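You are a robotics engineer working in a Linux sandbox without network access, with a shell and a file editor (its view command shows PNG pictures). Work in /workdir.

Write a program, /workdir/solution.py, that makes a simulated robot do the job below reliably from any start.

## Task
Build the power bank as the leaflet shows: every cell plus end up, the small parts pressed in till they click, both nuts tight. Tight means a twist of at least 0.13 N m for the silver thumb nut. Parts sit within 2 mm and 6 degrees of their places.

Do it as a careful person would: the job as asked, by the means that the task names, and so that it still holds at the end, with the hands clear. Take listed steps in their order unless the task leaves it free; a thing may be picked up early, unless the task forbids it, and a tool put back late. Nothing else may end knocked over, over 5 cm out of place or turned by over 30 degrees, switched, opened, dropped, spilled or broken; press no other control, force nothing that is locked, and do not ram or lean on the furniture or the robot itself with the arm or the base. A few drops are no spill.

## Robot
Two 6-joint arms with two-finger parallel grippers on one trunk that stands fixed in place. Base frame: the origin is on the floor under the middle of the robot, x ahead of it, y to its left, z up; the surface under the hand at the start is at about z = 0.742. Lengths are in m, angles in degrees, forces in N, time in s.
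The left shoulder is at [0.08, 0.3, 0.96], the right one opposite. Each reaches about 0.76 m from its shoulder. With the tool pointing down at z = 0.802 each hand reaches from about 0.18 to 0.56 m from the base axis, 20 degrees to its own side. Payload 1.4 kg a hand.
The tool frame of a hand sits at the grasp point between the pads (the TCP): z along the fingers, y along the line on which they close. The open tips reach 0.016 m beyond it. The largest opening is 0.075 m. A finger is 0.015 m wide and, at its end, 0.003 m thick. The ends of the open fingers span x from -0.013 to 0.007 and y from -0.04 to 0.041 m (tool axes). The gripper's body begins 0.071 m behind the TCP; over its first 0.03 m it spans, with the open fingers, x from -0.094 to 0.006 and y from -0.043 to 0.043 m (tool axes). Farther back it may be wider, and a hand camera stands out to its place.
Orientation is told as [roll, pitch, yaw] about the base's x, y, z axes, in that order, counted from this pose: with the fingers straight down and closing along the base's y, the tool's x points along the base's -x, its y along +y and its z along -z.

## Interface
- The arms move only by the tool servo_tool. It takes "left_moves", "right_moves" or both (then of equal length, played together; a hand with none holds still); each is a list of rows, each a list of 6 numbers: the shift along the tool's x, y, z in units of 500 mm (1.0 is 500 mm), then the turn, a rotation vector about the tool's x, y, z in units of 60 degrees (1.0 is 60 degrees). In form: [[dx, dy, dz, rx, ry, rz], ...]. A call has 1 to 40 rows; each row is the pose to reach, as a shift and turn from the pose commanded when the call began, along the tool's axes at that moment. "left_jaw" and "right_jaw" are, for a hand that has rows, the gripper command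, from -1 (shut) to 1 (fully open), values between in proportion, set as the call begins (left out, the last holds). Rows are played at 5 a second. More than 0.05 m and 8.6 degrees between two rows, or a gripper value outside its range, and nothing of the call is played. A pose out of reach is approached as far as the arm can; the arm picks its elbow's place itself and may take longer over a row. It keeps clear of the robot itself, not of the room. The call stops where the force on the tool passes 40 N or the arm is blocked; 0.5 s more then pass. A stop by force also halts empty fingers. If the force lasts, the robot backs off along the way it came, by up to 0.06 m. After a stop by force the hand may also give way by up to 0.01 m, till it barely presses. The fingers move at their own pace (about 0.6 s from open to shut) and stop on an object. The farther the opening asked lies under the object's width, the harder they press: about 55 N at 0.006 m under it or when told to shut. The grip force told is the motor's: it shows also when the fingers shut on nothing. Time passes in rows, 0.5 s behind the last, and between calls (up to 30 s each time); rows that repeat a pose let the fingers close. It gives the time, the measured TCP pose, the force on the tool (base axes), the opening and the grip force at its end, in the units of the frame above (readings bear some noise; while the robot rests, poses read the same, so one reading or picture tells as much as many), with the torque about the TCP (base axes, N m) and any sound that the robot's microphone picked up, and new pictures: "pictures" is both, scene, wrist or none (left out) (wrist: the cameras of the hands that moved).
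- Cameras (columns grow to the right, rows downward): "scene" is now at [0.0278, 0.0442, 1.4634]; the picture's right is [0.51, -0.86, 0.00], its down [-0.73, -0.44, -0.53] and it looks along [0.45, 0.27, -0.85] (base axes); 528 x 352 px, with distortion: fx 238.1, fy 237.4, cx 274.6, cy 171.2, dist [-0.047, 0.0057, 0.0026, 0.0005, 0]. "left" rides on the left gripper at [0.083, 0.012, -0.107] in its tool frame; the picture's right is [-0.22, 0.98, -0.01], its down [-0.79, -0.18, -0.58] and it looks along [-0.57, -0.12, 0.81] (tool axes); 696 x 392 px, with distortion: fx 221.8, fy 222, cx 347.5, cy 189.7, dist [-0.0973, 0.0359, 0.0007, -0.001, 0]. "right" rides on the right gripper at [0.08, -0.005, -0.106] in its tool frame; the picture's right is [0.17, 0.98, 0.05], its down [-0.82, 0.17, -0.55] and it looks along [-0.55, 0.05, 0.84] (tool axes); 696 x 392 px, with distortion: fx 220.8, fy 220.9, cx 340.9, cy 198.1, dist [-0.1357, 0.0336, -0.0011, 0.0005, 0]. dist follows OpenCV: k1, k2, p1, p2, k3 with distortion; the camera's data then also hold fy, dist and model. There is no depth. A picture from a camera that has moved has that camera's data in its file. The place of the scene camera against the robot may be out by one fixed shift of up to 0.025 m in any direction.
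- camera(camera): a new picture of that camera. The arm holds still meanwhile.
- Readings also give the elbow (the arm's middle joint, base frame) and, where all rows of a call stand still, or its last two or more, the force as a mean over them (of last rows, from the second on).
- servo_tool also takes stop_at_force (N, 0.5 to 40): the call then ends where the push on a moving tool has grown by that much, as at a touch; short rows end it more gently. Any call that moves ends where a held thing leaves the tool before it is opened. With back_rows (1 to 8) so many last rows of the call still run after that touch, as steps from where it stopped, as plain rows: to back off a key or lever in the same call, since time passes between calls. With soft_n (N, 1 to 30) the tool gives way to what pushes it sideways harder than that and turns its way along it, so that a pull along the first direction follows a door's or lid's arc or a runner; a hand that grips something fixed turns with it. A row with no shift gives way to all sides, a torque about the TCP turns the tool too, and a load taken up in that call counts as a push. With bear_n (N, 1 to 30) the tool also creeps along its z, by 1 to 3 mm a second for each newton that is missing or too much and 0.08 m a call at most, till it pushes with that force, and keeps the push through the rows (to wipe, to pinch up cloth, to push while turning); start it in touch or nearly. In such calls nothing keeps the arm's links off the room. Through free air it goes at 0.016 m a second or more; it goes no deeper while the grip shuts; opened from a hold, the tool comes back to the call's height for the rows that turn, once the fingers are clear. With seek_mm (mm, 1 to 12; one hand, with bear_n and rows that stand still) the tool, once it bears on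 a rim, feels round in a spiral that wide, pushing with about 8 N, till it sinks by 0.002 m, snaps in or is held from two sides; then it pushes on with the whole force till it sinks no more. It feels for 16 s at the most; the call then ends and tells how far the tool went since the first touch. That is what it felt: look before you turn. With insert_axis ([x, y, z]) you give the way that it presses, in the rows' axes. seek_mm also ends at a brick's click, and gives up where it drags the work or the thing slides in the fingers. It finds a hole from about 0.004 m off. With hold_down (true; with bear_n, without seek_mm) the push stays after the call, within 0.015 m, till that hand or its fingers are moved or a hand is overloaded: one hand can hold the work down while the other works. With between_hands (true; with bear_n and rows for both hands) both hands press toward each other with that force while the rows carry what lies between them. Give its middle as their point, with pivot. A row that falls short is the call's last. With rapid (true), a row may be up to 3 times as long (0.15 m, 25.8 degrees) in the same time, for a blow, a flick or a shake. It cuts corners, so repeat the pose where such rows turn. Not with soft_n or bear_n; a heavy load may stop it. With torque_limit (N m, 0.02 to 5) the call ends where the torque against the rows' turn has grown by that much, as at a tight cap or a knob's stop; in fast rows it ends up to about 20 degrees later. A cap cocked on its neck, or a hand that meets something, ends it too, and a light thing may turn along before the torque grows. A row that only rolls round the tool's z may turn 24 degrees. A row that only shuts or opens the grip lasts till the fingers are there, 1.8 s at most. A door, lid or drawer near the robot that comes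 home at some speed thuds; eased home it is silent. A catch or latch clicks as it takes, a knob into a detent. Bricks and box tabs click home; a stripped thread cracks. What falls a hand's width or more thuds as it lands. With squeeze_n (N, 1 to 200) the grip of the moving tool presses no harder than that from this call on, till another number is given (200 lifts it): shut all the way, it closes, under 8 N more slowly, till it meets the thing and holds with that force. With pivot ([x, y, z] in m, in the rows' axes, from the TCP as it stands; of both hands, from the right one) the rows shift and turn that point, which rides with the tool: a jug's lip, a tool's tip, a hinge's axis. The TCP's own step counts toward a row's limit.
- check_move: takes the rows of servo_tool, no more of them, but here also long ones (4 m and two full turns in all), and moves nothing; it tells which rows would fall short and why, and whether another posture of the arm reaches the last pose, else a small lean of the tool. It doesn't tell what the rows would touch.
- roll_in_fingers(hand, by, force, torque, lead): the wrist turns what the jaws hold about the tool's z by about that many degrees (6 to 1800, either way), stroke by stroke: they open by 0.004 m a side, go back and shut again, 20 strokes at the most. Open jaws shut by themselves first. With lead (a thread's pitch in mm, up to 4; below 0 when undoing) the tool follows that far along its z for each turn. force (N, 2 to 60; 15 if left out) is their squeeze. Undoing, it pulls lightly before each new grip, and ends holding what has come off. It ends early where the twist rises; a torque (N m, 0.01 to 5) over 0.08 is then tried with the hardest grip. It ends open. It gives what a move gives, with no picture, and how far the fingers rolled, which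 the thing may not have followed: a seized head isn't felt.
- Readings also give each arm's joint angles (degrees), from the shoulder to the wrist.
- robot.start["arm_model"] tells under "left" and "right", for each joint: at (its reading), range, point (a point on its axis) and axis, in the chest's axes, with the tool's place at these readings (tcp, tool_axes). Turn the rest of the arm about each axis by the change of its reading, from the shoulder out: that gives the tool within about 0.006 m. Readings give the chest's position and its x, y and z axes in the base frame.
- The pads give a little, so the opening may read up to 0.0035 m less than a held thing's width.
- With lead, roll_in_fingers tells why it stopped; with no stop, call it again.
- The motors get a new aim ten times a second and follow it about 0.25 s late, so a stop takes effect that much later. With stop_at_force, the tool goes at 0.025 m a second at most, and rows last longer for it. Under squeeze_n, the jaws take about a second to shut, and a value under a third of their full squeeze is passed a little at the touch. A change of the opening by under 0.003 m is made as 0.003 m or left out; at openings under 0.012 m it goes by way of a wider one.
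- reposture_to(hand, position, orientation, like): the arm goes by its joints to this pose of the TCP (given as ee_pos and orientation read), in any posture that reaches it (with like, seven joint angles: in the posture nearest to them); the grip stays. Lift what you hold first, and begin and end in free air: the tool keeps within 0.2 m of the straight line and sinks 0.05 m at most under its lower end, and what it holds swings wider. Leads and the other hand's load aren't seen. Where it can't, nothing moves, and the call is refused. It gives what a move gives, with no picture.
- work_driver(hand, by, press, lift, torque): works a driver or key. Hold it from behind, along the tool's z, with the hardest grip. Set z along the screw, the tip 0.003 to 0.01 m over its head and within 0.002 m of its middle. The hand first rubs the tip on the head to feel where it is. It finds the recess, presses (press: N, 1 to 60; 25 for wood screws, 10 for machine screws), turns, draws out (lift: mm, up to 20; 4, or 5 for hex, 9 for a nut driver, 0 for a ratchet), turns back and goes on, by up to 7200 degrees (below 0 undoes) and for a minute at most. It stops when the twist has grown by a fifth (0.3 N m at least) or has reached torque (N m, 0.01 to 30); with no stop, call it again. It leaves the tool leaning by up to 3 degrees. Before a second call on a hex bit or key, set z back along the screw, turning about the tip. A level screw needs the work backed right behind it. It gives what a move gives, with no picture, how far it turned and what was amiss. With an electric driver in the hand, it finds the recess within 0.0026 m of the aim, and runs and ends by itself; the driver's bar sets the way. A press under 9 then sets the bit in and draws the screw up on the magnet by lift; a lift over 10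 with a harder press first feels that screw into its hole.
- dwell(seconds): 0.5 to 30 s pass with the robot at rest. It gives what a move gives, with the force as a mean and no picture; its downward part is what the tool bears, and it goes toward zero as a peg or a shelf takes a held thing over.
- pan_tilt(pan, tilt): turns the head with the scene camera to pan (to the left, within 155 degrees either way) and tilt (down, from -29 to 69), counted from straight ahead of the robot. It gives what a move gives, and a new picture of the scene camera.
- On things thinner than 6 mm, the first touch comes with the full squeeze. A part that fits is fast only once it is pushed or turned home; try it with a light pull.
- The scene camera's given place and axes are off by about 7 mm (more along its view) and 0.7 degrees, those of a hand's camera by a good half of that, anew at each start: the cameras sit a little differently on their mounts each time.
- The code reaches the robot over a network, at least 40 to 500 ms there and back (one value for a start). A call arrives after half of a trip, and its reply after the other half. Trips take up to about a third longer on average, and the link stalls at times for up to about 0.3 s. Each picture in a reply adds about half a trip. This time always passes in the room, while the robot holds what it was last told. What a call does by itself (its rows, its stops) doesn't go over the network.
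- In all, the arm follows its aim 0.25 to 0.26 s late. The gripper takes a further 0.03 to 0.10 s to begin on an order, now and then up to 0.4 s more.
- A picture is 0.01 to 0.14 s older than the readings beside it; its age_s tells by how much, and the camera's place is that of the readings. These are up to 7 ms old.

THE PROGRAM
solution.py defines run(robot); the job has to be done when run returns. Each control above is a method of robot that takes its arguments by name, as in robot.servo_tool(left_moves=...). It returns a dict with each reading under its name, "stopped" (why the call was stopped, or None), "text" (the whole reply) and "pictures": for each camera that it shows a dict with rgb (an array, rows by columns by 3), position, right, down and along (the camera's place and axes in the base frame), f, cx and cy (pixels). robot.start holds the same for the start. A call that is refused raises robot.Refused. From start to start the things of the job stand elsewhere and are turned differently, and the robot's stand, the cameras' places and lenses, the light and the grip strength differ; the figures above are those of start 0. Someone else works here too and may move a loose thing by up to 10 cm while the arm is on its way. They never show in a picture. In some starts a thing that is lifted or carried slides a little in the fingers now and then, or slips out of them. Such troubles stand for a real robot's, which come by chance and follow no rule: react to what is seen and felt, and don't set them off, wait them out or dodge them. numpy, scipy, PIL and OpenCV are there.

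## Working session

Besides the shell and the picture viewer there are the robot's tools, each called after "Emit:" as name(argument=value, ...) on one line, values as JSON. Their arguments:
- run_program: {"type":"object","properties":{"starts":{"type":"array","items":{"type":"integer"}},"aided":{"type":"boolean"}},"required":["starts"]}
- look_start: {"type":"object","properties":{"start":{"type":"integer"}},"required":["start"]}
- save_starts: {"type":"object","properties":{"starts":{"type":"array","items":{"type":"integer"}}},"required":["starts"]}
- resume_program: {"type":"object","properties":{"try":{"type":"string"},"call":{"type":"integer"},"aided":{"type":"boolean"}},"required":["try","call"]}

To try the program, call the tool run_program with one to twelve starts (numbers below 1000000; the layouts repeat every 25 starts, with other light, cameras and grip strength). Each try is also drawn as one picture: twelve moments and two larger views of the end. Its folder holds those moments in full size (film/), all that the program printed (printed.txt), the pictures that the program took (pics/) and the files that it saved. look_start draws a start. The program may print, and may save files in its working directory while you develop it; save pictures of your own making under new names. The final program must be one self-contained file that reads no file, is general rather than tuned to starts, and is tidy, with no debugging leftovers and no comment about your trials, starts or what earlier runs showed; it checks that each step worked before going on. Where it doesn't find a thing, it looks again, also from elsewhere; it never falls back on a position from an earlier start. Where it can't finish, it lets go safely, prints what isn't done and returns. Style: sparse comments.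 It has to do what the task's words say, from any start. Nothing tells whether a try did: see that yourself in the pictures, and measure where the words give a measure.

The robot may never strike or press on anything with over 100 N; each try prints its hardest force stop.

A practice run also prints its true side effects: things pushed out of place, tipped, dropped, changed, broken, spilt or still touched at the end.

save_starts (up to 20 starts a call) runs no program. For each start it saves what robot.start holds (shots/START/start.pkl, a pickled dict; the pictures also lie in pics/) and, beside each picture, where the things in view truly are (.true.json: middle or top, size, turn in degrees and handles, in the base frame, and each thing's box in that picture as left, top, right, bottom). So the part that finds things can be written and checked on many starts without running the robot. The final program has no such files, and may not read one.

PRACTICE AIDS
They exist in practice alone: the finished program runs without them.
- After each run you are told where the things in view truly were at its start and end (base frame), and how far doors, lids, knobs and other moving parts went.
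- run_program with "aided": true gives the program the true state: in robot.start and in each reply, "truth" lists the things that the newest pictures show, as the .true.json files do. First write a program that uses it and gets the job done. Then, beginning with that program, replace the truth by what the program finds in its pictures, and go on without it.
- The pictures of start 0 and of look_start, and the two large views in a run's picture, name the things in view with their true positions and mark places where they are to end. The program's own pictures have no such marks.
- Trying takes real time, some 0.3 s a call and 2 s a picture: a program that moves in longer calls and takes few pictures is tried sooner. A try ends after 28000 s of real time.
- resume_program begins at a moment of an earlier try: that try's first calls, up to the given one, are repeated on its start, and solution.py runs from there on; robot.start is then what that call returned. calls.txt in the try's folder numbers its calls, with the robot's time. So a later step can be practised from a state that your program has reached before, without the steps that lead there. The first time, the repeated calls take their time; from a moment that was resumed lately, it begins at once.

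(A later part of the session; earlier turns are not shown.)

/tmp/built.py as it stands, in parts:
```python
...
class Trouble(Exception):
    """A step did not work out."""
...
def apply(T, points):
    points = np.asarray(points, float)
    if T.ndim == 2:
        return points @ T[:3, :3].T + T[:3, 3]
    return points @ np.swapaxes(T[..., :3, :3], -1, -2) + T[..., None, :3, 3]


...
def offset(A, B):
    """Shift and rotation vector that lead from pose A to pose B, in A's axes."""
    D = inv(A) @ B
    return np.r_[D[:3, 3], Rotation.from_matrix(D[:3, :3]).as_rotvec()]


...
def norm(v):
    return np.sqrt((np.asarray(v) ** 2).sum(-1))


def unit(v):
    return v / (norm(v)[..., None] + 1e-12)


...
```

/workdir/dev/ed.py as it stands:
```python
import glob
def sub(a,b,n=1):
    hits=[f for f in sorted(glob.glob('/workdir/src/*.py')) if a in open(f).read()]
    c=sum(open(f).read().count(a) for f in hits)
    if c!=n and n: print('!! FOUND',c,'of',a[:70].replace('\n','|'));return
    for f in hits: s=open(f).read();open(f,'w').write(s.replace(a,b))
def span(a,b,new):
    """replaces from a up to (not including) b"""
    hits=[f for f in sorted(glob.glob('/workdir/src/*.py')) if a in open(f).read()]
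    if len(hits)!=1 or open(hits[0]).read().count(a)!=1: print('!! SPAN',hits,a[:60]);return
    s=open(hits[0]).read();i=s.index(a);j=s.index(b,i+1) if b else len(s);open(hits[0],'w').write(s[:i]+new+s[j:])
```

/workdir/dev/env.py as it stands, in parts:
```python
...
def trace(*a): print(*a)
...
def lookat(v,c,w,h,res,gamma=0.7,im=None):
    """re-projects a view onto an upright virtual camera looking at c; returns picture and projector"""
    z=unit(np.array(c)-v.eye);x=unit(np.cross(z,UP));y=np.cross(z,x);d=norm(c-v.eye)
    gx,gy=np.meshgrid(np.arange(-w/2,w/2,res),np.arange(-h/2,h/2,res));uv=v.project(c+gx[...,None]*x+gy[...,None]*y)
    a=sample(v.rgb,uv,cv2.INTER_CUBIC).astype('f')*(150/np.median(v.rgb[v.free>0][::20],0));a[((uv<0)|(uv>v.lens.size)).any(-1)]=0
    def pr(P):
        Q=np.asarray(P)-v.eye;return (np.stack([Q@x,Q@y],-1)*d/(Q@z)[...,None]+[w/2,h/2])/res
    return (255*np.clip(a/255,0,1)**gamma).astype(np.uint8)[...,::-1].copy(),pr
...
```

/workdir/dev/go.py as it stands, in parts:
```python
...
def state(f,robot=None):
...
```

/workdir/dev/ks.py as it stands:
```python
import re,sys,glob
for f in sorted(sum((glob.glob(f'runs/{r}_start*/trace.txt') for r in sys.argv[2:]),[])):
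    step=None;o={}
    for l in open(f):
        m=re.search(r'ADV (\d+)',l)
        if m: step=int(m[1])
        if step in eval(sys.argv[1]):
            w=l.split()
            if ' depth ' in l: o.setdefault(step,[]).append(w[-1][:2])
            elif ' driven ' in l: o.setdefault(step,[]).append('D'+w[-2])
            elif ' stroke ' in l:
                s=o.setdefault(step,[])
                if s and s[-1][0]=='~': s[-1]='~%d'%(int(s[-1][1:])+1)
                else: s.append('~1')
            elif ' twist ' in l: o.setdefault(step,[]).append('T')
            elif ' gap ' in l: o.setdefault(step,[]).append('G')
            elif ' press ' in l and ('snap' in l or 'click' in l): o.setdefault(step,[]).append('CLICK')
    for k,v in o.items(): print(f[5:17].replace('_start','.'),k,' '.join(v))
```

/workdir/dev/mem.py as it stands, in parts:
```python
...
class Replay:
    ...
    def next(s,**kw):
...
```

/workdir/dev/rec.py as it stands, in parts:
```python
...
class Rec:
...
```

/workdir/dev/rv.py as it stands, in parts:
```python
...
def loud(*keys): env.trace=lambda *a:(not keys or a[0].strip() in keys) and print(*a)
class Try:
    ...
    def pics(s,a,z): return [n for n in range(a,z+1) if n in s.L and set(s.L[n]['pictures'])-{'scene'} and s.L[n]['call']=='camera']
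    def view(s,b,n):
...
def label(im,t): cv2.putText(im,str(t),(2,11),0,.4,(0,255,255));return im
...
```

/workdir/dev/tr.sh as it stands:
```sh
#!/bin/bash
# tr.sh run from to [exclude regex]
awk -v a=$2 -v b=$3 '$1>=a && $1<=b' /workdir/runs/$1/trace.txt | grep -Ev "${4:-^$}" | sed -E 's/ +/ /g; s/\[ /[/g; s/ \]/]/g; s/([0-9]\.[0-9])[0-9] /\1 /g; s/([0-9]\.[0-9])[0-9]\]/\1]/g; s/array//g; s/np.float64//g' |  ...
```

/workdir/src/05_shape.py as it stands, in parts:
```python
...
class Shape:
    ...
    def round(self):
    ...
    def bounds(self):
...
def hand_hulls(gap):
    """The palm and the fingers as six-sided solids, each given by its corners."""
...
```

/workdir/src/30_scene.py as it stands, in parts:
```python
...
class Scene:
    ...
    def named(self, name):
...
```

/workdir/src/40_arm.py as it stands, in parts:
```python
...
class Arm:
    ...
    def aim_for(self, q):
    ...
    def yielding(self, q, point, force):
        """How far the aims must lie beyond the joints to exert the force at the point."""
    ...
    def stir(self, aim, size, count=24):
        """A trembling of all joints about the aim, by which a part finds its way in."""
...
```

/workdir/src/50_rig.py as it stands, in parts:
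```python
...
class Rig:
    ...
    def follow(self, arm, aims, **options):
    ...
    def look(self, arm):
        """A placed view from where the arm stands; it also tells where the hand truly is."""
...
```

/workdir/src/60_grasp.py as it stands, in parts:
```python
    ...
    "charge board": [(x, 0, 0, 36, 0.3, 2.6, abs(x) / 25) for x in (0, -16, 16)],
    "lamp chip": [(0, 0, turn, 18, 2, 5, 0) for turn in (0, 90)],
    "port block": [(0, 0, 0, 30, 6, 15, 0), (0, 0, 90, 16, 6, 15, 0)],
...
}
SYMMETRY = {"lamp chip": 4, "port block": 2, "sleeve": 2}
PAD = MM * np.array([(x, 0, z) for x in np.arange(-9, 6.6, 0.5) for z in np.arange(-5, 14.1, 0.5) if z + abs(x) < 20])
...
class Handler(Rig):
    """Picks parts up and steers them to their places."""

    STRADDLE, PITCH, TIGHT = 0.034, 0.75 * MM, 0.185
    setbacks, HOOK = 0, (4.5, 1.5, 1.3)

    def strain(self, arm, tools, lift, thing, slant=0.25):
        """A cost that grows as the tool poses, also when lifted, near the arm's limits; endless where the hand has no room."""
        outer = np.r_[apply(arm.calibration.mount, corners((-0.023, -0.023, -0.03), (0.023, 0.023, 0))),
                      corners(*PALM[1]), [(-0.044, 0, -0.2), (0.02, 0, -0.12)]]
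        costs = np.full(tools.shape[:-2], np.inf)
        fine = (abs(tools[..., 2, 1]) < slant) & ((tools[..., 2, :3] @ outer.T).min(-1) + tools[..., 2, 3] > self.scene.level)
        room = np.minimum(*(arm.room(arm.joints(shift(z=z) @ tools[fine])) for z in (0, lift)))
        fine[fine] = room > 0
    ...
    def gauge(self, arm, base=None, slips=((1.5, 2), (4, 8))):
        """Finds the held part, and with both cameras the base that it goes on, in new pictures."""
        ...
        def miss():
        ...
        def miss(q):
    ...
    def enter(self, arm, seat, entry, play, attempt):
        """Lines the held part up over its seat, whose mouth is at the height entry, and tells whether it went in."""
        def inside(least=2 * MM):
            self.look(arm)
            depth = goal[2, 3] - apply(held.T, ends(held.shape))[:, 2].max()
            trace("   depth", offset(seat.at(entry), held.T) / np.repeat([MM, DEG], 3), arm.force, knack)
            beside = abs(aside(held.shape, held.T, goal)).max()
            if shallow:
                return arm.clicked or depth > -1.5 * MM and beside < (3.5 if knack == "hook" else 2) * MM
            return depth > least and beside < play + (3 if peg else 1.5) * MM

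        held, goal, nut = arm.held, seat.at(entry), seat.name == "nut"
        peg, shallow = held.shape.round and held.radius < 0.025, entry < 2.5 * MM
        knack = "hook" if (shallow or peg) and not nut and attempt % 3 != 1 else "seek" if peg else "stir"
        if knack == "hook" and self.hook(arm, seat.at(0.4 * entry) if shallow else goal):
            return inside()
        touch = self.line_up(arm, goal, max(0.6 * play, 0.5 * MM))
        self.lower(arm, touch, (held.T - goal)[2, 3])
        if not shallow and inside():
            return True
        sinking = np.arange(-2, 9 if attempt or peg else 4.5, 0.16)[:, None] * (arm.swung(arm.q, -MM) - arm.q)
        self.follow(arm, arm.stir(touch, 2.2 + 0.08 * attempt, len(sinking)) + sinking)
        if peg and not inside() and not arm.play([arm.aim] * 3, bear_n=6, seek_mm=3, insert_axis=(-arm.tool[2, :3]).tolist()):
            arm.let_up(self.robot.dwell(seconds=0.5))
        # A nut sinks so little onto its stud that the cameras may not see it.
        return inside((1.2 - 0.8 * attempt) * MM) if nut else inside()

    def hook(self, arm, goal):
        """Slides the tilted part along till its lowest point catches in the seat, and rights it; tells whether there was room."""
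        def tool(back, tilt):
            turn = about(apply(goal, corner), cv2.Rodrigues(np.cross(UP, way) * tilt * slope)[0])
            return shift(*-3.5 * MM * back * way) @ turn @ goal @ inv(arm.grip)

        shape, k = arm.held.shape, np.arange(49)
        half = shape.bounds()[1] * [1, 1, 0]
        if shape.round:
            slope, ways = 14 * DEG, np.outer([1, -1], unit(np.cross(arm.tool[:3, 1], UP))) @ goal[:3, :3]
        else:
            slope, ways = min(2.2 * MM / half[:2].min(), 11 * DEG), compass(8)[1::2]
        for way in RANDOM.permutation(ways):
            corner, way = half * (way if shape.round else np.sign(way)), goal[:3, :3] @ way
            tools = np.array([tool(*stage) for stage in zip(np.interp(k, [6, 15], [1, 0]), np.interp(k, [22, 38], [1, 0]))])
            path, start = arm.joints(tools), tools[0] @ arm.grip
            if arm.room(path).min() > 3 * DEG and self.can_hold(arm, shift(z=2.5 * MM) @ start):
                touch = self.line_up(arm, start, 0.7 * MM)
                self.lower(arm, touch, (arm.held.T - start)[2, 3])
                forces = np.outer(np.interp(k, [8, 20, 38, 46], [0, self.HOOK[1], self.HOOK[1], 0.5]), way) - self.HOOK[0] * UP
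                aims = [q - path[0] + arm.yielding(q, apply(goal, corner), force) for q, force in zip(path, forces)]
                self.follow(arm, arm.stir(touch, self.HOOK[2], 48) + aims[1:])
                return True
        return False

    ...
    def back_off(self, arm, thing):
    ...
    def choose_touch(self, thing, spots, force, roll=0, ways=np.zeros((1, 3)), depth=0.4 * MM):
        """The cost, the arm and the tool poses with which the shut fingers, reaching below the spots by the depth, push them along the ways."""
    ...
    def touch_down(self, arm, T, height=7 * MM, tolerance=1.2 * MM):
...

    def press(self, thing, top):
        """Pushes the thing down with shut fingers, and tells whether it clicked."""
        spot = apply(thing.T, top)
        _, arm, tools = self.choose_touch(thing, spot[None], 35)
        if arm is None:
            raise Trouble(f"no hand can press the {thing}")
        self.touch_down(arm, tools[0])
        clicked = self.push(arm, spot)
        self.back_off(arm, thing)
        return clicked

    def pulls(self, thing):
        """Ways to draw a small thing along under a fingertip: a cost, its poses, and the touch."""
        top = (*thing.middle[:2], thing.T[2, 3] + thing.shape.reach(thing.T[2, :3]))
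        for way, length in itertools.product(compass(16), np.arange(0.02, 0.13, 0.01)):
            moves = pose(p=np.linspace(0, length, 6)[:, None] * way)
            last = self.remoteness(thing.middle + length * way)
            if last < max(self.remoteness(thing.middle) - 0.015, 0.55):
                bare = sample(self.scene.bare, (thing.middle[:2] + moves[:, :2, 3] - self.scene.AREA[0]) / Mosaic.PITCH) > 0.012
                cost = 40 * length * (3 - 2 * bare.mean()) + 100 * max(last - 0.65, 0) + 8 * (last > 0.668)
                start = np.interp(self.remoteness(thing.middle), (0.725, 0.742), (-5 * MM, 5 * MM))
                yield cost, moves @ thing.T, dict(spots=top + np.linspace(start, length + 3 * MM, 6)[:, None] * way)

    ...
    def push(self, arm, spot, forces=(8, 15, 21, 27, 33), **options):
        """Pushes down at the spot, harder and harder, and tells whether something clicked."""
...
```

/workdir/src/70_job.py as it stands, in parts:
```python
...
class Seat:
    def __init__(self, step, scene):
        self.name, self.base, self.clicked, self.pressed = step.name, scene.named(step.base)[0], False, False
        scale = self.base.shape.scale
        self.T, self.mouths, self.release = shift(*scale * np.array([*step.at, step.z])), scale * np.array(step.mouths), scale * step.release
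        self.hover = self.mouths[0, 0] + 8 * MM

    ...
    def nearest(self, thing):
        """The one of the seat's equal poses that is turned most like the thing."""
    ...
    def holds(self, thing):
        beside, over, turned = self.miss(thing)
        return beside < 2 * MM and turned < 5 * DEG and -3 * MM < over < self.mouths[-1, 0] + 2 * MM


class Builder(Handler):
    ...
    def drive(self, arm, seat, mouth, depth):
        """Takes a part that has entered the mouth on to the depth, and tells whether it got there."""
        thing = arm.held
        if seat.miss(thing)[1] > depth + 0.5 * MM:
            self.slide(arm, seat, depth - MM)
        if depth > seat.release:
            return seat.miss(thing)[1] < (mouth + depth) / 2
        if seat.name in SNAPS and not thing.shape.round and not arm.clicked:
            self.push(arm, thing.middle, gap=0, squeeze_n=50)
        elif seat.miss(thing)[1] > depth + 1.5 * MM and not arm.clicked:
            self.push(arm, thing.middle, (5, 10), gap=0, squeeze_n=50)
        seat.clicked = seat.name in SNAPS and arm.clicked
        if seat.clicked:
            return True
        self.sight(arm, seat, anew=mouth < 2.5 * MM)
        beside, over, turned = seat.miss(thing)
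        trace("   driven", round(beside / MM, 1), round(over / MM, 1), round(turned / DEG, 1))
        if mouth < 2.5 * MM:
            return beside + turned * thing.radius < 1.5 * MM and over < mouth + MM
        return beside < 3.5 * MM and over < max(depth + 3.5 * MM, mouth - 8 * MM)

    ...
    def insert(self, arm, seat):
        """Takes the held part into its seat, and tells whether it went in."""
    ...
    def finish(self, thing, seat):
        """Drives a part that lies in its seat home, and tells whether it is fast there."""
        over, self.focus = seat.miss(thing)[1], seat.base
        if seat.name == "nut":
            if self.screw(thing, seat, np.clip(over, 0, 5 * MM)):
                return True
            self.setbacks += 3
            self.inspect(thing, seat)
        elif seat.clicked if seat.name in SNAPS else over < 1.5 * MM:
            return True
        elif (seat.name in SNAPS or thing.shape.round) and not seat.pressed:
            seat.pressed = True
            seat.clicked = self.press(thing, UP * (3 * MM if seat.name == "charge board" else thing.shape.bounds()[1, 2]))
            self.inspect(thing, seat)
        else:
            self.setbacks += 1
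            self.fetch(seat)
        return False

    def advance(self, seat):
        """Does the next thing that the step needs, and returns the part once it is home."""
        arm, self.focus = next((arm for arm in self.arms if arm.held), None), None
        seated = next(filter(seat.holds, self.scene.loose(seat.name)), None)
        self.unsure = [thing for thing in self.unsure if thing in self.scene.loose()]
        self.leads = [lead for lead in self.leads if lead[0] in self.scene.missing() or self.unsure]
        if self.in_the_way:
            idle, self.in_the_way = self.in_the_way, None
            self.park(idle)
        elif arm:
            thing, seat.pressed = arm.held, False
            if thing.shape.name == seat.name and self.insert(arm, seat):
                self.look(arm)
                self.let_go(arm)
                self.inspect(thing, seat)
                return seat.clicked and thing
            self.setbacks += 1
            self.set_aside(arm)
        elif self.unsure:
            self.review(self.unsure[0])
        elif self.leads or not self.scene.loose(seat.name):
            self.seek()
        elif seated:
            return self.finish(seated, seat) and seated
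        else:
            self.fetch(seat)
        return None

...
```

```bash
cd /workdir && dev/r <<'E'
b=Try('049.212').state(731);arm=next(a for a in b.arms if a.held)
t=Try('051.212');ims=[]
c=b.seat.at()[:3,3]
loud('gauge')
P=t.pics(735,900)
for n in P:
    v=t.view(b,n)
    if v.side=='left' and len(ims)<12:
        b.look=lambda a:a.view
        b.gauge(arm,b.seat.base);del b.look
        print(n,(v.eye-c).round(2),(inv(arm.tool)[:3,:3]@unit(v.eye-c)).round(2))
        for w in arm.view,v:
            im,pr=lookat(w,c+8*MM*UP,.06,.048,.06/340,.6)
            for h in hand_hulls(arm.gap+MM)[[3,9]]:
                for u in pr(apply(arm.tool,h)): cv2.circle(im,tuple(u.round().astype(int).tolist()),2,(0,255,0),-1)
            for u in pr(arm.held.corners): cv2.circle(im,tuple(u.round().astype(int).tolist()),2,(0,0,255),-1)
            ims.append(label(im,n))
out(ims,1400)
E
```

```text
   gauge [ 0.2  -0.02 -0.2  -0.12 -2.17  0.21] [50, 41] 0.75 (array([-0.26,  0.15,  0.36]), 0.7, [36, 59], np.float64(0.27))
739 [-0.05  0.23  0.14] [-0.03  0.83 -0.56]
   gauge [-9.31  0.05 -3.91  0.51  5.59  1.02] [45, 45] 0.58 (array([1.32, 0.14, 0.24]), 0.72, [36, 55], np.float64(0.28))
750 [-0.05  0.23  0.14] [-0.06  0.82 -0.57]
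   gauge [ 1.36 -1.46  0.52 -0.77 -2.88 -0.3 ] [34, 34] 0.71 (array([-0.84, -1.39, -0.23]), 0.68, [36, 57], np.float64(0.27))
759 [-0.05  0.23  0.14] [-0.09  0.82 -0.56]
   gauge [ 0.05  0.16  0.06  0.19 -0.04 -0.07] [38, 37] 0.56 (array([0.86, 0.42, 0.23]), 0.75, [37, 57], np.float64(0.27))
770 [-0.05  0.23  0.14] [-0.06  0.82 -0.56]
   gauge [ 0.76  0.34 -0.18  0.09 -4.99  0.49] [35, 32] 0.54 (array([-1.07,  0.04,  0.46]), 0.75, [37, 58], np.float64(0.28))
785 [-0.05  0.23  0.14] [-0.04  0.82 -0.57]
   gauge [ 2.67 -1.56  1.03 -0.39 -5.76  0.57] [40, 34] 0.64 (array([-0.35, -0.12,  0.05]), 0.76, [38, 56], np.float64(0.27))
796 [-0.05  0.23  0.14] [-0.09  0.83 -0.56]
```

View /workdir/v/a.png

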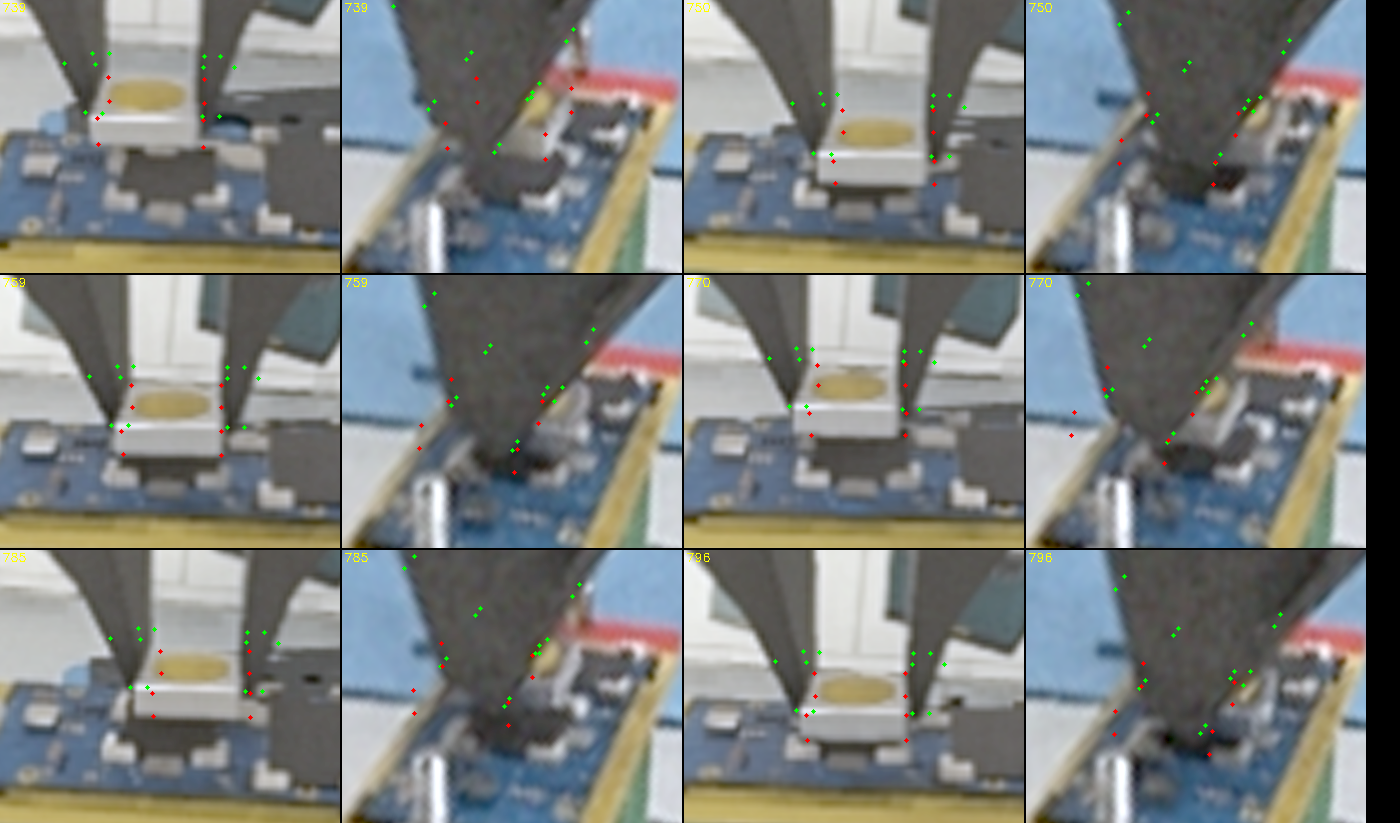

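```bash
cd /workdir && python dev/sm.py 048 | cut -c1-220; python dev/sm.py 049 | cut -c1-220; cat src/50_rig.py
```

```text
048_start200 63 51 52 46 34 29 39 77 30 80 32 108 | t 1987 cpu 456
   9 stopped in row  (left hand): held @483; charge board was not caught well @496
   11 coax port @578,623,641..x5; port block was not what it seemed @599; no hand can take port block @615,619
048_start204 113 53 47 40 42 38 63 75 | t 1541 cpu 178
   7 green cell slipped out of fingers @451; coax green @470,480,491..x5; left arm finds no free way @472,482,493..x5
048_start205 102 33 67 51 79 60 56 73 171 152 | t 2473 cpu 456
   8 shunt charge @566; charge board was not caught well @585; coax contact @600; shunt contact @619,674; contact plate was not caught well @637; charge board was not what it seeme @655
   9 shunt charge @737,748; stopped in row  (right hand): hel @748; charge board is no longer where it @751; no hand can take charge board @812,817; charge board was not what it seeme @824,887
048_start206 58 55 44 46 51 37 50 44 89 66 40 208 100 22 | t 2724 cpu 464
   8 coax contact @430; shunt contact @448
   9 shunt charge @519; stopped in row  (left hand): held @553
   11 shunt port @625,654,682..x5; port block was not caught well @636,666,694..x5; coax port @776
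   12 sleeve was not caught well @845
   13 no hand can take top plate @933,939,945..x5
048_start209 73 63 59 43 67 59 62 74 51 36 41 37 180 74 246 1208 | t 6527 cpu 265
   7 green cell has moved @474
   8 contact plate has moved @547,558
   12 shunt sleeve @710; sleeve is no longer where it was @731
   13 shunt top @890
   15 right arm fell short @1642,1738,1818..x4; nut does not come tight @2416
048_start211 167 48 60 65 75 60 42 45 42 77 216 31 75 38 161 85 49 64 | t 3591 cpu 214
048_start213 69 37 40 40 50 41 37 29 33 41 32 32 68 30 92 87 56 51 | t 2498 cpu 164
048_start214 68 64 63 57 68 37 89 191 51 114 250 40 68 114 108 116 86 32 | t 4466 cpu 263
   9 charge board was not caught well @754; port block was not what it seemed @770; shunt charge @795
   13 top plate was not caught well @1224
048_start217 109 42 62 56 48 42 47 51 40 42 49 130 60 33 173 280 324 54 | t 4358 cpu 279
   0 pink cell slipped out of fingers @133
   11 shunt port @633; port block was not caught well @652
   16 button has moved @1312; button was not caught well @1503; shunt button @1521,1547
048_start219 69 72 45 55 33 41 39 52 42 140 49 145 | t 2435 cpu 376
   9 charge board was not caught well @513,544,579
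   11 no hand can take port block @682; coax port @691,706,723..x6; stopped in row  (left hand): forc @700; shunt port @779; port block was not caught well @794
048_start222 80 58 57 51 38 34 32 144 34 94 233 46 168 44 90 156 99 50 | t 4091 cpu 288
   7 green cell slipped out of fingers @408; shunt green @431,454
   15 shunt nut @1248,1284
048_start223 64 44 42 62 136 49 40 61 122 84 37 42 80 100 105 233 | t 3690 cpu 312
   8 contact plate was not caught well @563; coax contact @580; shunt contact @599
   9 shunt charge @665,676; charge board has moved @669
   13 coax top @908; shunt top @928
   15 coax nut @1113,1289,1325; nut has moved @1207; nut was not what it seemed @1214,1276,1308; nut slipped out of fingers @1256; stopped in row  (left hand): hel @1258; stopped in row  (right hand): arm @1343
049_start200 56 38 38 44 33 33 50 85 34 38 35 169 46 28 91 311 | t 3575 cpu 273
   7 left arm fell short @371
   11 coax port @529,548,585..x4; stopped in row  (left hand): forc @541; port block was not what it seemed @567,606; shunt port @638
   15 shunt nut @863,889,1092..x5; hand does not get to nut @889,941,965..x5; nut was not caught well @902,1073,1131..x4; stopped in row  (right hand): for @1000; nut has moved @1004; nut was not what it seemed @1012,103
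049_start204 56 51 57 58 56 37 75 56 32 38 1147 | t 4458 cpu 183
   10 lamp chip has moved @1240; there is no room to set lamp chip  @1706,1706,1706..x4
049_start205 67 45 39 37 61 67 46 70 99 56 126 34 71 44 242 261 449 | t 5408 cpu 305
   7 green cell has moved @411
   8 shunt charge @477; coax contact @500; shunt contact @522
   9 charge board has moved @581
   16 coax button @1410,1435,1472..x6; button was not what it seemed @1456,1487,1527..x4; button was not caught well @1662; shunt button @1679,1704
049_start206 89 57 31 51 50 53 77 41 82 79 37 42 126 107 169 266 | t 3716 cpu 316
   8 coax contact @494; shunt contact @517
   9 shunt charge @576,599; hand does not get to charge board @599; right arm fell short @615
   12 sleeve was not caught well @745,775
   13 shunt top @860; top plate has moved @895
   14 hand does not get to nut @1034
   15 coax nut @1136; shunt nut @1161; nut is no longer where it was @1163; hand does not get to nut @1200; nut has moved @1203; shunt button @1210,1237,1259..x4; shunt dome @1280,1321,1341..x5
049_start209 67 68 44 60 76 97 57 48 54 88 277 31 82 108 382 347 46 | t 5236 cpu 231
   1 right arm fell short @140,143,149..x6
   9 right arm fell short @628
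   12 shunt sleeve @1012
   13 shunt top @1094,1116; hand does not get to top plate @1116
   14 nut was not caught well @1213
   15 shunt nut @1584,1596,1608; nut has moved @1588,1600
   16 shunt button @1931,1953
049_start212 76 45 45 53 108 62 65 94 53 78 362 36 67 121 493 220 2 | t 5609 cpu 194
   9 charge board has moved @648
   12 sleeve is no longer where it was @1124
   13 shunt top @1189,1209,1229; hand does not get to top plate @1209,1229; top plate has moved @1266
049_start216 65 52 101 48 73 61 38 62 71 371 702 | t 4148 cpu 287
   2 pink cell slipped out of fingers @178; pink cell has moved @203
   4 green cell has moved @316
   5 green cell has moved @387
   7 green cell has moved @486
   8 contact plate slipped out of finge @560
   9 hand does not get to charge board @783,809,882..x4; charge board was not caught well @838
   10 lamp chip has moved @991,1619,1631..x4; lamp chip is not to be seen in its @1188; lamp chip was not what it seemed @1206,1686; there is no room to set lamp chip  @1423,1560; lamp chip is no longer where it wa @1596
049_start218 102 38 35 61 40 43 58 37 60 36 56 40 64 32 125 82 59 72 | t 2808 cpu 158
   8 shunt contact @459
   10 hand does not get to lamp chip @575
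   17 dome is no longer where it was @1016
049_start219 63 39 37 48 36 39 29 41 81 142 39 292 | t 2474 cpu 224
   8 hand does not get to contact plate @397,424
   9 charge board was not caught well @475; hand does not get to charge board @511,537; shunt charge @511,537
   11 shunt port @639,649,675..x13; port block has moved @642,808,845; hand does not get to port block @675,701,727..x8; port block is no longer where it w @880; port block was not caught well @927
049_start221 56 42 54 32 61 291 44 44 39 36 55 37 54 90 94 108 70 90 | t 3424 cpu 172
   5 green cell has moved @474
   10 hand does not get to lamp chip @763
   13 hand does not get to top plate @913,929
049_start223 88 46 77 67 61 96 61 43 170 205 302 46 74 274 135 588 3 | t 6774 cpu 386
   8 hand does not get to contact plate @607; contact plate was not caught well @642,682; shunt contact @662
   9 shunt charge @754; hand does not get to charge board @805,831,848..x5
   10 hand does not get to lamp chip @1195
   13 coax top @1381,1533; shunt top @1401; hand does not get to top plate @1456,1490,1525..x4; left arm fell short @1611
   15 coax nut @1790; hand does not get to nut @1872
049_start224 56 37 41 80 39 49 42 54 29 32 27 48 48 75 423 233 53 52 | t 4065 cpu 203
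   3 pink cell slipped out of fingers @190; left arm fell short @208
   5 green cell has moved @302
   13 shunt top @627; hand does not get to top plate @663
   14 nut slipped out of fingers @911


# ---------------------------------------------------------------- two arms in the room

class Rig:
    """Moves both arms clear of things and of each other, and looks with their cameras."""

    CRUISE, CHEST_EDGE = 0.135, (0.145, 0.965)
    # Bearing from the work, distance from the shoulder, lean, turn and height of the first looks.
    SURVEY = [(55, 0.30, 5, 0, 0.93), (45, 0.46, 30, -20, 0.96), (22, 0.50, 25, -60, 0.92), (10, 0.42, -10, -95, 0.92),
              (20, 0.33, 0, 0, 0.98), (0, 0.36, 10, 50, 0.92), (-8, 0.46, 15, 85, 0.92), (-20, 0.45, 25, 35, 0.96),
              (0, 0.52, 40, 10, 0.925), (8, 0.40, 25, -10, 0.92)]

    def __init__(self, robot):
        self.robot, self.arms, self.scene = robot, [Arm(robot, side) for side in ("left", "right")], None
        self.arms[1].partner, self.arms[0].partner = self.arms
        self.lost, self.leads, self.unsure, self.focus, self.in_the_way = [], [], [], None, None

    def work_centre(self, ahead):
        """Roughly the middle of the work, which lies to the left of the large blue mat."""
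        view = View(self.robot.camera(camera="scene")["pictures"]["scene"])
        tone = (view.rgb + 4.0) / np.median(view.rgb[100:250, 150:380] + 4.0, axis=(0, 1))
        v, u = np.nonzero((tone[..., 2] > 1.6 * tone[..., 0]) & (tone[..., 2] > 0.5))
        blue = view.on_level(np.c_[u, v], TABLE_GUESS)
        blue = blue[norm((blue - ahead)[:, :2]) < 0.45]
        if len(blue) < 300:
            return ahead
        mat = np.median(blue, axis=0)
        return mat + 0.2 * rot(2, 0.6 * np.arctan2(mat[1], mat[0]))[:, 1]

    def survey(self, centre, take):
        """Views from high over the whole work, which both arms take in turn from their rests."""
        views = []
        for arm in self.arms:
            for place in self.SURVEY:
                arm.play([arm.aim_for(arm.beside(centre, *place))] * 3, gap=0.02)
                views.append(take(arm))
            arm.play([arm.aim_for(arm.rest)])
        return views

    def clearance(self, arm, q, hand, skip=()):
        balls = arm.balls(q, hand)
        from_chest = (norm(np.maximum(balls[6:, [0, 2]] - self.CHEST_EDGE, 0)) - balls[6:, 3]).min()
        return min(from_chest, self.scene.clearance(balls, (*skip, *(a.held for a in self.arms))))

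    @staticmethod
    def distance_from(arm):
        """A function that tells how far sets of balls are from the arm."""
        theirs = arm.balls(arm.q, arm.hand())
        large, tree = theirs[theirs[:, 3] > 0.02], cKDTree(theirs[:, :3])

        def distance(points, radii):
            to_large = (cdist(points.reshape(-1, 3), large[:, :3]) - large[:, 3]).min(1).reshape(points.shape[:-1])
            return (np.minimum(to_large, tree.query(points, distance_upper_bound=0.13)[0] - 8 * MM) - radii).min(-1)

        return distance

    def apart(self, arm, hand):
        """A function that tells how far the arm would be from the other one."""
        distance, few = self.distance_from(arm.partner), np.r_[hand[::4], hand[hand[:, 3] > 0.02]]

        def apart(q):
            balls = arm.balls(q, few)
            return distance(balls[:, :3], balls[:, 3])

        return apart

    def rise(self, arm, q, hand, skip=()):
        """A way up to the cruising height, as straight as reach and room allow."""
        path, wanted = [q], min(self.clearance(arm, q, hand, skip), 0.012)
        choices = sorted(itertools.product((1, 0.5), (0, 0.3, 0.7, 1.2, -0.5), (0, 0.6, -0.6), (0, 2, 4, -3)),
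                         key=lambda c: 1 - c[0] + abs(c[1]) + 2 * abs(c[2]) + abs(c[3]) / 3)
        while len(path) < 25:
            T = arm.tool_at(path[-1])
            if (moved(T, hand) @ [0, 0, 1, -1]).min() > self.scene.level + self.CRUISE:
                break
            inward, step, best = unit((arm.base - T[:3, 3]) * [1, 1, 0]), min(4 + 2 * len(path), 20) * MM, (-9, None)
            side = np.cross(UP, inward)
            for up, back, aside, lean in choices:
                turn = about(T[:3, 3], cv2.Rodrigues(side * lean * step)[0])
                q = arm.joints(shift(*step * (up * UP + back * inward + aside * side)) @ turn @ T)
                if arm.room(q) >= min(arm.room(path[-1]), 2 * DEG):
                    best = max(best, (self.clearance(arm, q, hand, skip), q), key=lambda item: item[0])
                    if best[0] > wanted - 0.5 * MM:
                        break
            if best[1] is None:
                best = wanted, path[-1] - 2 * step * SHOULDER_ONLY
            wanted = min(max(wanted, best[0] - 4 * MM), 0.012)
            path.append(best[1])
        return path

    def route(self, arm, goal, hand, skip, tight=False):
        """A free way for the arm, as the part that leaves the work and the rest, or None."""
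        def between(a, b):
            return list(np.linspace(a, b, int(abs(b - a).max() / (2.4 * DEG)) + 2)[1:])

        def free(q):
            return (apart(q) > distance and (moved(arm.tool_at(q), hand) @ [0, 0, 1, -1]).min() > self.scene.level + 0.05
                    and self.clearance(arm, q, hand) > room)

        apart = self.apart(arm, hand)
        distance = min(0.045, apart(arm.q) - 2 * MM)
        up, down = (list(itertools.takewhile(lambda q: apart(q) > distance, self.rise(arm, q, balls, skip)))
                    for q, balls in ((arm.q, arm.hand()), (goal, hand)))
        if not down or not up:
            return None
        room = min(0.02, self.clearance(arm, up[-1], hand) - 2 * MM) if goal is arm.rest else 8 * MM if tight else 0.02
        goals = [(q, down[:k][::-1]) for k, q in enumerate(down) if free(q)]
        tucked = [q + share * (arm.rest - q) * [0, 1, 1, 1, 1, 0] for q in (up[-1], down[-1]) for share in (0.2, 0.5, 1)]
        around = [q + RANDOM.normal(0, size * DEG, 6) for q in (up[-1], down[-1]) for size in np.linspace(4, 25, 15)]
        nodes = (goals or [(down[-1], down[:-1][::-1])]) + [(q, None) for q in tucked + around if arm.room(q) > 0 and free(q)]
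        starts = [k for k, q in enumerate(up) if free(q)] or [len(up) - 1]
        queue, reached, order = [], set(), itertools.count()

        def expand(cost, first, path):
            for k, (q, _) in enumerate(nodes):
                total = cost + norm(q - (first + path)[-1])
                heapq.heappush(queue, (total + norm(q - goal), next(order), total, k, first, path))

        for k in starts:
            expand(norm(up[k] - up[0]), up[:k + 1], [])
        while queue:
            _, _, cost, k, first, path = heapq.heappop(queue)
            steps = between((first + path)[-1], nodes[k][0])
            if k not in reached and all(map(free, steps[:-1])):
                if nodes[k][1] is not None:
                    return first[1:], path + steps + nodes[k][1]
                reached.add(k)
                expand(cost, first, path + steps)
        return None

    def travel(self, arm, goal, gap=None, skip=()):
        hand, other = arm.hand(gap), arm.partner
        way = self.route(arm, goal, hand, skip)
        if way is None and goal is not arm.rest:
            for mover in (other, arm)[::1 if self.route(other, other.rest, other.hand(), ()) else -1]:
                if way is None:
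                    self.park(mover)
                    way = self.route(arm, goal, hand, skip)
            way = way or self.route(arm, goal, hand, skip, tight=True)
        if way is None:
            raise Trouble(f"the {arm.side} arm finds no free way")
        up, onward = way
        if up and gap is not None:
            self.follow(arm, arm.trail(up))
            up = []
        aims = arm.trail(up + onward)
        self.follow(arm, aims + aims[-1:], gap=gap)

    def follow(self, arm, aims, **options):
        arm.partner.view = None
        stopped = arm.play(aims, **options)
        if arm.held and arm.gap < 0.6 * arm.width:
            thing, arm.held = arm.held, None
            thing.T = arm.tool @ arm.grip
            self.lose(thing, "slipped out of the fingers")
        if stopped:
            if "fell short" in stopped:
                self.in_the_way = arm if arm.partner.held else arm.partner
            raise Trouble(stopped)

    def lose(self, thing, how):
        self.scene.things.remove(thing)
        if not thing.dubious:
            self.leads += [(thing.shape.name, place) for place in (thing.middle, thing.origin) if place is not None]
        raise Trouble(f"the {thing} {how}")

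    def make_room(self, arm, path):
        if min(map(self.apart(arm, arm.hand()), path)) < 0.04:
            self.park(arm.partner)

    def park(self, arm):
        self.travel(arm, arm.rest)

    def look(self, arm):
        """A placed view from where the arm stands; it also tells where the hand truly is."""
        if arm.view is None:
            view = arm.view = arm.picture()
            view.mask_hand(2)
            self.scene.landmarks.place(view)
            view.cov = view.cov + np.diag(np.repeat([0.05 * MM, 0.02 * DEG], 3) ** 2)
            if self.focus and view.support < 40:
                anchor(view, self.focus, [thing for thing in self.scene.things if thing is not self.focus])
            arm.locate()
        if arm.held:
            arm.held.T = arm.tool @ arm.grip
        arm.view.hands = self.hand_planes(arm.partner)
        return arm.view

    @staticmethod
    def hand_planes(arm):
        camera = apply(arm.calibration.mount, corners((-0.024, -0.024, -0.04), (0.024, 0.07, 0))[[0, 2, 4, 6, 1, 3, 5, 7]])
        return hull_planes(apply(arm.tool, np.r_[hand_hulls(arm.gap), [camera]])) + [0, 0, 0, 0.5 * MM]

    def watch(self, arm, points, eyes=(), slopes=(25, 60), near=0.13, skip=()):
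        """Brings the arm's camera to where it sees the points well, across the sight of the given eyes."""
        middle, lens, hand = points.mean(0), arm.lens, arm.hand()
        own = hull_planes(hand_hulls(arm.gap)) + [0, 0, 0, 8 * MM]
        solids = np.concatenate([self.hand_planes(arm.partner)] + [
            thing.shape.planes(thing.T) - [0, 0, 0, MM] for thing in self.scene.things
            if thing not in skip and norm(thing.middle - middle) < 0.15 + thing.radius])
        lean, turn, roll, distance, u, v = RANDOM.uniform((-15, -180, -25, near, 0.15, 0.12), (55, 180, 25, 0.4, 0.85, 0.85), (12000, 6)).T
        R = tool_axes(turn * DEG, lean * DEG, roll * DEG)
        sights = apply(arm.calibration.mount, unit(lens.rays(np.c_[u, v] * lens.size)) * distance[:, None])
        tools = np.r_[[arm.tool], pose(R, middle - (R @ sights[..., None])[..., 0])]
        q, cameras = arm.joints(tools), tools @ arm.calibration.mount
        ways = cameras[:, :3, 3] - middle
        slope = np.arcsin(unit(ways)[:, 2]) / DEG
        worth = (arm.room(q) > 5 * DEG) * np.exp(-abs(slope - np.clip(slope, *slopes)) / 15) / np.maximum(norm(ways), near)
        for eye in eyes:
            worth *= norm(np.cross(unit(ways), unit(eye - middle)))
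        worth *= (tools[:, 2, 3] > self.scene.level + 0.075) * np.where(np.arange(len(q)), 1, 1.5)
        best, apart, order = (0.0, None), self.apart(arm, hand), np.argsort(-worth)[:np.count_nonzero(worth)][:3000]
        few = np.r_[hand[::40], hand[hand[:, 3] > 0.02], [(*-HAND, 0.05)]]
        spots = apply(tools[order], few[:, :3])
        order = order[(self.distance_from(arm.partner)(spots, few[:, 3]) > 0.065 - 0.02 * (order == 0))
                      & ~self.scene.inside(spots - 0.02 * UP, None).any(-1)]
        for k in order[:500]:
            if worth[k] <= best[0]:
                break
            uv, eye = lens.project(apply(inv(cameras[k]), points)), cameras[k, :3, 3]
            seen = (abs(uv / lens.size - 0.5) < 0.45).all(1) & ~hidden(eye, points, solids)
            seen &= ~hidden(arm.calibration.mount[:3, 3], apply(inv(tools[k]), points), own)
            if (worth[k] * seen.mean() > best[0] and self.clearance(arm, q[k], hand) > 0.025 - 0.01 * (k == 0)
                    and apart(q[k]) > 0.06 - 0.015 * (k == 0)):
                best = worth[k] * seen.mean(), k
        if best[1] is None:
            return False
        if best[1]:
            self.travel(arm, q[best[1]])
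        return True
```

```bash
cd /workdir && python dev/ks.py '(16,17)' 046 047 048 049 2>&1 | cut -c1-200 | head -50; grep -n "def hook" -A24 /tmp/src049/60_grasp.py
```

```text
047.102 16 G se se ho CLICK
047.102 17 G se se CLICK
047.108 16 G se CLICK
047.108 17 G se CLICK
048.211 16 G se se D1.1 CLICK
048.211 17 G se se D2.0 CLICK
048.213 16 G se se D1.7 CLICK
048.213 17 G se D2.5 CLICK
048.214 16 G se se ho st st D-0.4 CLICK
048.214 17 G se se
048.217 16 G se se ho D6.0 D0.9 se se ho st st se se D-0.9 G G G G se se D1.5 CLICK
048.217 17 G se D2.1 CLICK
048.222 16 G se se D8.6 ho D4.6 st st D3.9 CLICK
048.222 17 G se se D1.6 CLICK
049.205 16 G se se G G G G se se ho st st se se ho D1.8
049.209 16 G G
049.218 16 G se se ho D2.8 CLICK
049.218 17 G se D2.7 CLICK
049.221 16 G se se D1.2 CLICK
049.221 17 G se se ho D0.9 se D2.7 CLICK
049.224 16 G se se D0.8 CLICK
049.224 17 G se se D1.0 CLICK
348:    def hook(self, arm, goal):
349-        """Slides a tilted peg along till its low edge catches in the hole, and rights it; tells whether there was room."""
350-        def tools(ahead, tilt, height):
351-            return shift(*MM * (ahead * way + height * UP)) @ about(goal[:3, 3], cv2.Rodrigues(np.cross(UP, way) * tilt * DEG)[0]) @ goal @ inv(arm.grip)
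352-
353-        k = np.arange(49)
354-        stages = np.c_[np.interp(k, [3, 17, 33, 43], [-1.5, 10, 10, 0]), np.interp(k, [17, 35], [14, 0]), np.interp(k, [0, 1, 26, 43], [0.5, 0, 0, -4])]
355-        for way in np.outer([1, -1], unit(np.cross(arm.tool[:3, 1], UP))):
356-            path, start = arm.joints(np.array([tools(*stage) for stage in stages])), tools(*stages[0]) @ arm.grip
357-            if arm.room(path).min() > 3 * DEG and self.can_hold(arm, start):
358-                touch = self.line_up(arm, start, 0.7 * MM)
359-                self.lower(arm, touch, (arm.held.T - start)[2, 3])
360-                self.follow(arm, arm.stir(touch, 1.3, 48) + path[1:] - path[0] + arm.yielding(arm.q, goal[:3, 3], -3 * UP))
361-                return True
362-        return False
363-
364-    def slide(self, arm, seat, height):
365-        """Moves the held part straight up or down, with a trembling wrist."""
366-        way = arm.trail(arm.line(shift(z=height - seat.miss(arm.held)[1]) @ arm.tool, 1.2 * MM))
367-        self.follow(arm, [aim + (-1) ** k * 1.5 * arm.STICTION * WRIST_ONLY for k, aim in enumerate(way)] + way[-1:])
368-        self.look(arm)
369-
370-    def can_hold(self, arm, goal, room=0.0):
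371-        q = arm.joints(goal @ inv(arm.grip))
372-        return arm.room(q) > -2 * DEG and self.clearance(arm, q, arm.hand(load=(None, None))) > room
```

```bash
cd /workdir && python - <<'E'
import sys;sys.path.insert(0,'dev')
from ed import *
sub("[0, self.HOOK[1], self.HOOK[1], 0.5]), way) - self.HOOK[0] * UP","[0, 2.2, 2.2, 0.5]), way) - 6 * UP")
sub("arm.stir(touch, self.HOOK[2], 48)","arm.stir(touch, 1.3, 48)")
sub("    setbacks, HOOK = 0, (4.5, 1.5, 1.3)\n","    setbacks = 0\n")
sub('''"lamp chip": [(0, 0, turn, 18, 2, 5, 0)''','''"lamp chip": [(0, 0, turn, 18, 2.3, 5, 0)''')
sub('''knack = "hook" if (shallow or peg) and not nut and attempt % 3 != 1 else "seek" if peg else "stir"''',
'''knack = "hook" if shallow and attempt % 2 or peg and not nut and attempt % 3 != 1 else "seek" if peg else "stir"''')
sub('''return arm.clicked or depth > -1.5 * MM and beside < (3.5 if knack == "hook" else 2) * MM''',
'''return arm.clicked or depth > -2 * MM and beside < (3.5 if knack == "hook" or seat.name in FLAT else 2) * MM''')
sub('''SYMMETRY = {''','''FLAT = "charge board", "lamp chip"\nSYMMETRY = {''')
span('''    def press(self, thing, top):''','''    def pulls(self''','''    def press(self, thing, top, way):
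        """Pushes the thing down with shut fingers, after drawing it along the way if there is one; tells whether it clicked."""
        spot = apply(thing.T, top) + 3 * MM * way
        _, arm, tools = self.choose_touch(thing, spot[None], 35)
        if arm is None:
            raise Trouble(f"no hand can press the {thing}")
        self.touch_down(arm, tools[0])
        arm.heard = ""
        if way.any():
            forces = np.outer(np.interp(np.arange(36), [3, 22, 28, 33], [0, 2.4, 2.4, 0]), way) - 5 * UP
            self.follow(arm, arm.stir(arm.aim_for(arm.q), 1.3, 36) + arm.yielding(arm.q, spot, forces))
            trace("   rubbed", way, arm.heard, self.look(arm).tool[:3, 3] / MM - tools[0, :3, 3] / MM)
        clicked = arm.clicked or self.push(arm, spot)
        self.back_off(arm, thing)
        return clicked

''')
sub('''        if seat.name in SNAPS and not thing.shape.round and not arm.clicked:
''','''        if seat.name in ("charge board", "port block") and not arm.clicked:
''')
sub('''        elif seat.miss(thing)[1] > depth + 1.5 * MM and not arm.clicked:''','''        elif seat.miss(thing)[1] > depth + 1.5 * MM and not arm.clicked and seat.name not in FLAT:''')
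sub('''        if seat.clicked:
            return True
        self.sight''','''        if seat.clicked or seat.name in FLAT:
            return True
        self.sight''')
sub('''        if seat.miss(thing)[1] > depth + 0.5 * MM:
            self.slide''','''        if seat.miss(thing)[1] > depth + 0.5 * MM and not arm.clicked:
            self.slide''')
sub('''        return beside < 2 * MM and turned < 5 * DEG and''','''        slack = 2 if self.name in FLAT else 1
        return beside < 2 * MM * slack and turned < 5 * DEG * slack and''')
sub('''scene.named(step.base)[0], False, False''','''scene.named(step.base)[0], False, 0''')
sub('''        elif (seat.name in SNAPS or thing.shape.round) and not seat.pressed:
            seat.pressed = True
            seat.clicked = self.press(thing, UP * (3 * MM if seat.name == "charge board" else thing.shape.bounds()[1, 2]))
''','''        elif (seat.name in SNAPS or thing.shape.round) and seat.pressed < (4 if seat.name in FLAT else 1):
            way = np.clip(-offset(seat.nearest(thing), thing.T)[:2] / MM, -1, 1)
            askew = seat.name in FLAT and (seat.pressed or norm(way) > 0.6)
            seat.pressed += 1
            seat.clicked = self.press(thing, UP * (3 * MM if seat.name == "charge board" else thing.shape.bounds()[1, 2]),
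                                      bool(askew) * unit(seat.nearest(thing)[:3, :2] @ way))
''')
sub("thing, seat.pressed = arm.held, False","thing, seat.pressed = arm.held, 0")
E
grep -n "def span" -A8 dev/ed.py; grep -n "def pulls" src/*; grep -n "RANDOM =" src/*
cat > solution.py <<'E'
import sys,time
sys.path.insert(0, '/workdir/dev')
import go,env
def run(robot):
    env.RANDOM.uniform(size=int(time.time())%1000)
    go.run(robot,more=1,cap=400)
E
```

```text
7:def span(a,b,new):
8-    """replaces from a up to (not including) b"""
9-    hits=[f for f in sorted(glob.glob('/workdir/src/*.py')) if a in open(f).read()]
10-    if len(hits)!=1 or open(hits[0]).read().count(a)!=1: print('!! SPAN',hits,a[:60]);return
11-    s=open(hits[0]).read();i=s.index(a);j=s.index(b,i+1) if b else len(s);open(hits[0],'w').write(s[:i]+new+s[j:])
src/60_grasp.py:470:    def pulls(self, thing):
src/00_geom.py:22:RANDOM = np.random.default_rng(0)
```

Emit:
resume_program(try="049_start212", call=731, aided=true)

```text
start 212: the program ran to its end; ended at 1816 s after 43 calls; force stops 0; side effects: none; picture: runs/052_start212/film.png
truly, at the start (base frame, m): pink round cell middle [0.402, 0.165, 0.78], turned -95.0 degrees; pink round cell middle [0.438, 0.266, 0.78], turned -54.0 degrees; pink round cell middle [0.472, 0.232, 0.78], turned 102.0 degrees; pink round cell middle [0.369, 0.2, 0.78], turned 26.0 degrees; green round cell middle [0.437, 0.198, 0.78], turned 165.0 degrees; green round cell middle [0.63, 0.086, 0.775], turned 65.0 degrees; green round cell middle [0.404, 0.233, 0.78], turned 18.0 degrees; green round cell middle [0.334, 0.166, 0.78], turned -17.0 degrees; teal case sleeve middle [0.616, 0.164, 0.778], turned 156.0 degrees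; yellow contact plate middle [0.648, -0.218, 0.757], turned 94.0 degrees; black top plate middle [0.659, -0.024, 0.757], turned 98.0 degrees; blue charge board middle [0.576, -0.186, 0.757], turned -75.0 degrees; white port block middle [0.444, -0.079, 0.751], turned 91.0 degrees; square lamp chip middle [0.578, -0.324, 0.757], turned -97.0 degrees; silver thumb nut middle [0.633, -0.304, 0.754], turned -162.0 degrees; silver thumb nut middle [0.674, -0.328, 0.754], turned -106.0 degrees
truly, at the end (base frame, m): pink round cell middle [0.527, 0.003, 0.787], turned -104.0 degrees; pink round cell middle [0.525, -0.038, 0.787], turned -58.0 degrees; pink round cell middle [0.528, 0.024, 0.787], turned 121.0 degrees; green round cell middle [0.506, 0.004, 0.787], turned 56.0 degrees; green round cell middle [0.504, -0.036, 0.787], turned 27.0 degrees; green round cell middle [0.505, -0.016, 0.787], turned -95.0 degrees; green round cell middle [0.508, 0.024, 0.787], turned -60.0 degrees; teal case sleeve middle [0.575, 0.206, 0.778], turned 157.0 degrees; yellow contact plate middle [0.516, -0.006, 0.821], turned -93.0 degrees; black top plate middle [0.659, -0.024, 0.757], turned 98.0 degrees; blue charge board middle [0.516, -0.006, 0.825], turned -93.0 degrees; white port block middle [0.444, -0.079, 0.751], turned 91.0 degrees; square lamp chip middle [0.517, -0.004, 0.828], turned -93.0 degrees; silver thumb nut middle [0.634, -0.303, 0.754], turned -161.0 degrees; silver thumb nut middle [0.675, -0.327, 0.754], turned -104.0 degrees; white lamp dome middle [0.35, -0.058, 0.753], turned -33.0 degrees
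built 11
```

```bash
cd /workdir; W=140 dev/tr.sh 052_start212 731 950 'trim|miss' | head -60;python dev/tt.py 052_start212 chip 739 950 0.5
```

```text
731 ADV 10 lamp chip t 1710 cpu 0
739 gauge [0.4 -0. 0.1 -0.2 -0.9 0.2] [60, 50] 0.8 (([-0.15, -0.27, 0.2]), 0.74, [36, 62], (0.27))
749 depth [-1.7 0.9 -0.7 0.3 0.4 -0.1] [2.2 1.9 2.] stir
753 inspect lamp chip [-0.6 -0.3 0.8 0.4 1.2 -0.5] [62, 60, 49] 0.6 0
753 ADV 10 lamp chip t 1768 cpu 2
768 rubbed [-0.9 -0.4 -0.] snap [2.6 0.0 3.2]
771 inspect lamp chip [-0.5 -0.5 -0.2 0.0 0.5 -0.1] [65, 62, 52] 0.6 0
771 ADV 10 lamp chip t 1803 cpu 3
774 END 1816
740 [516 -1 830 z827 T2 y-93] 742 [515 -1 836 z833 T1 y-93] 744 [517 -1 839 z836 T1 y-94] 746 [516 -4 830 z826 T1 y-94] 747 [517 -5 829 z826 T1 y-94] 748 [517 -4 830 z826 T1 y-94] 750 [517 -4 829 z826 T0 y-94] 767 [517 -4 828 z825 T0 y-93] 
```

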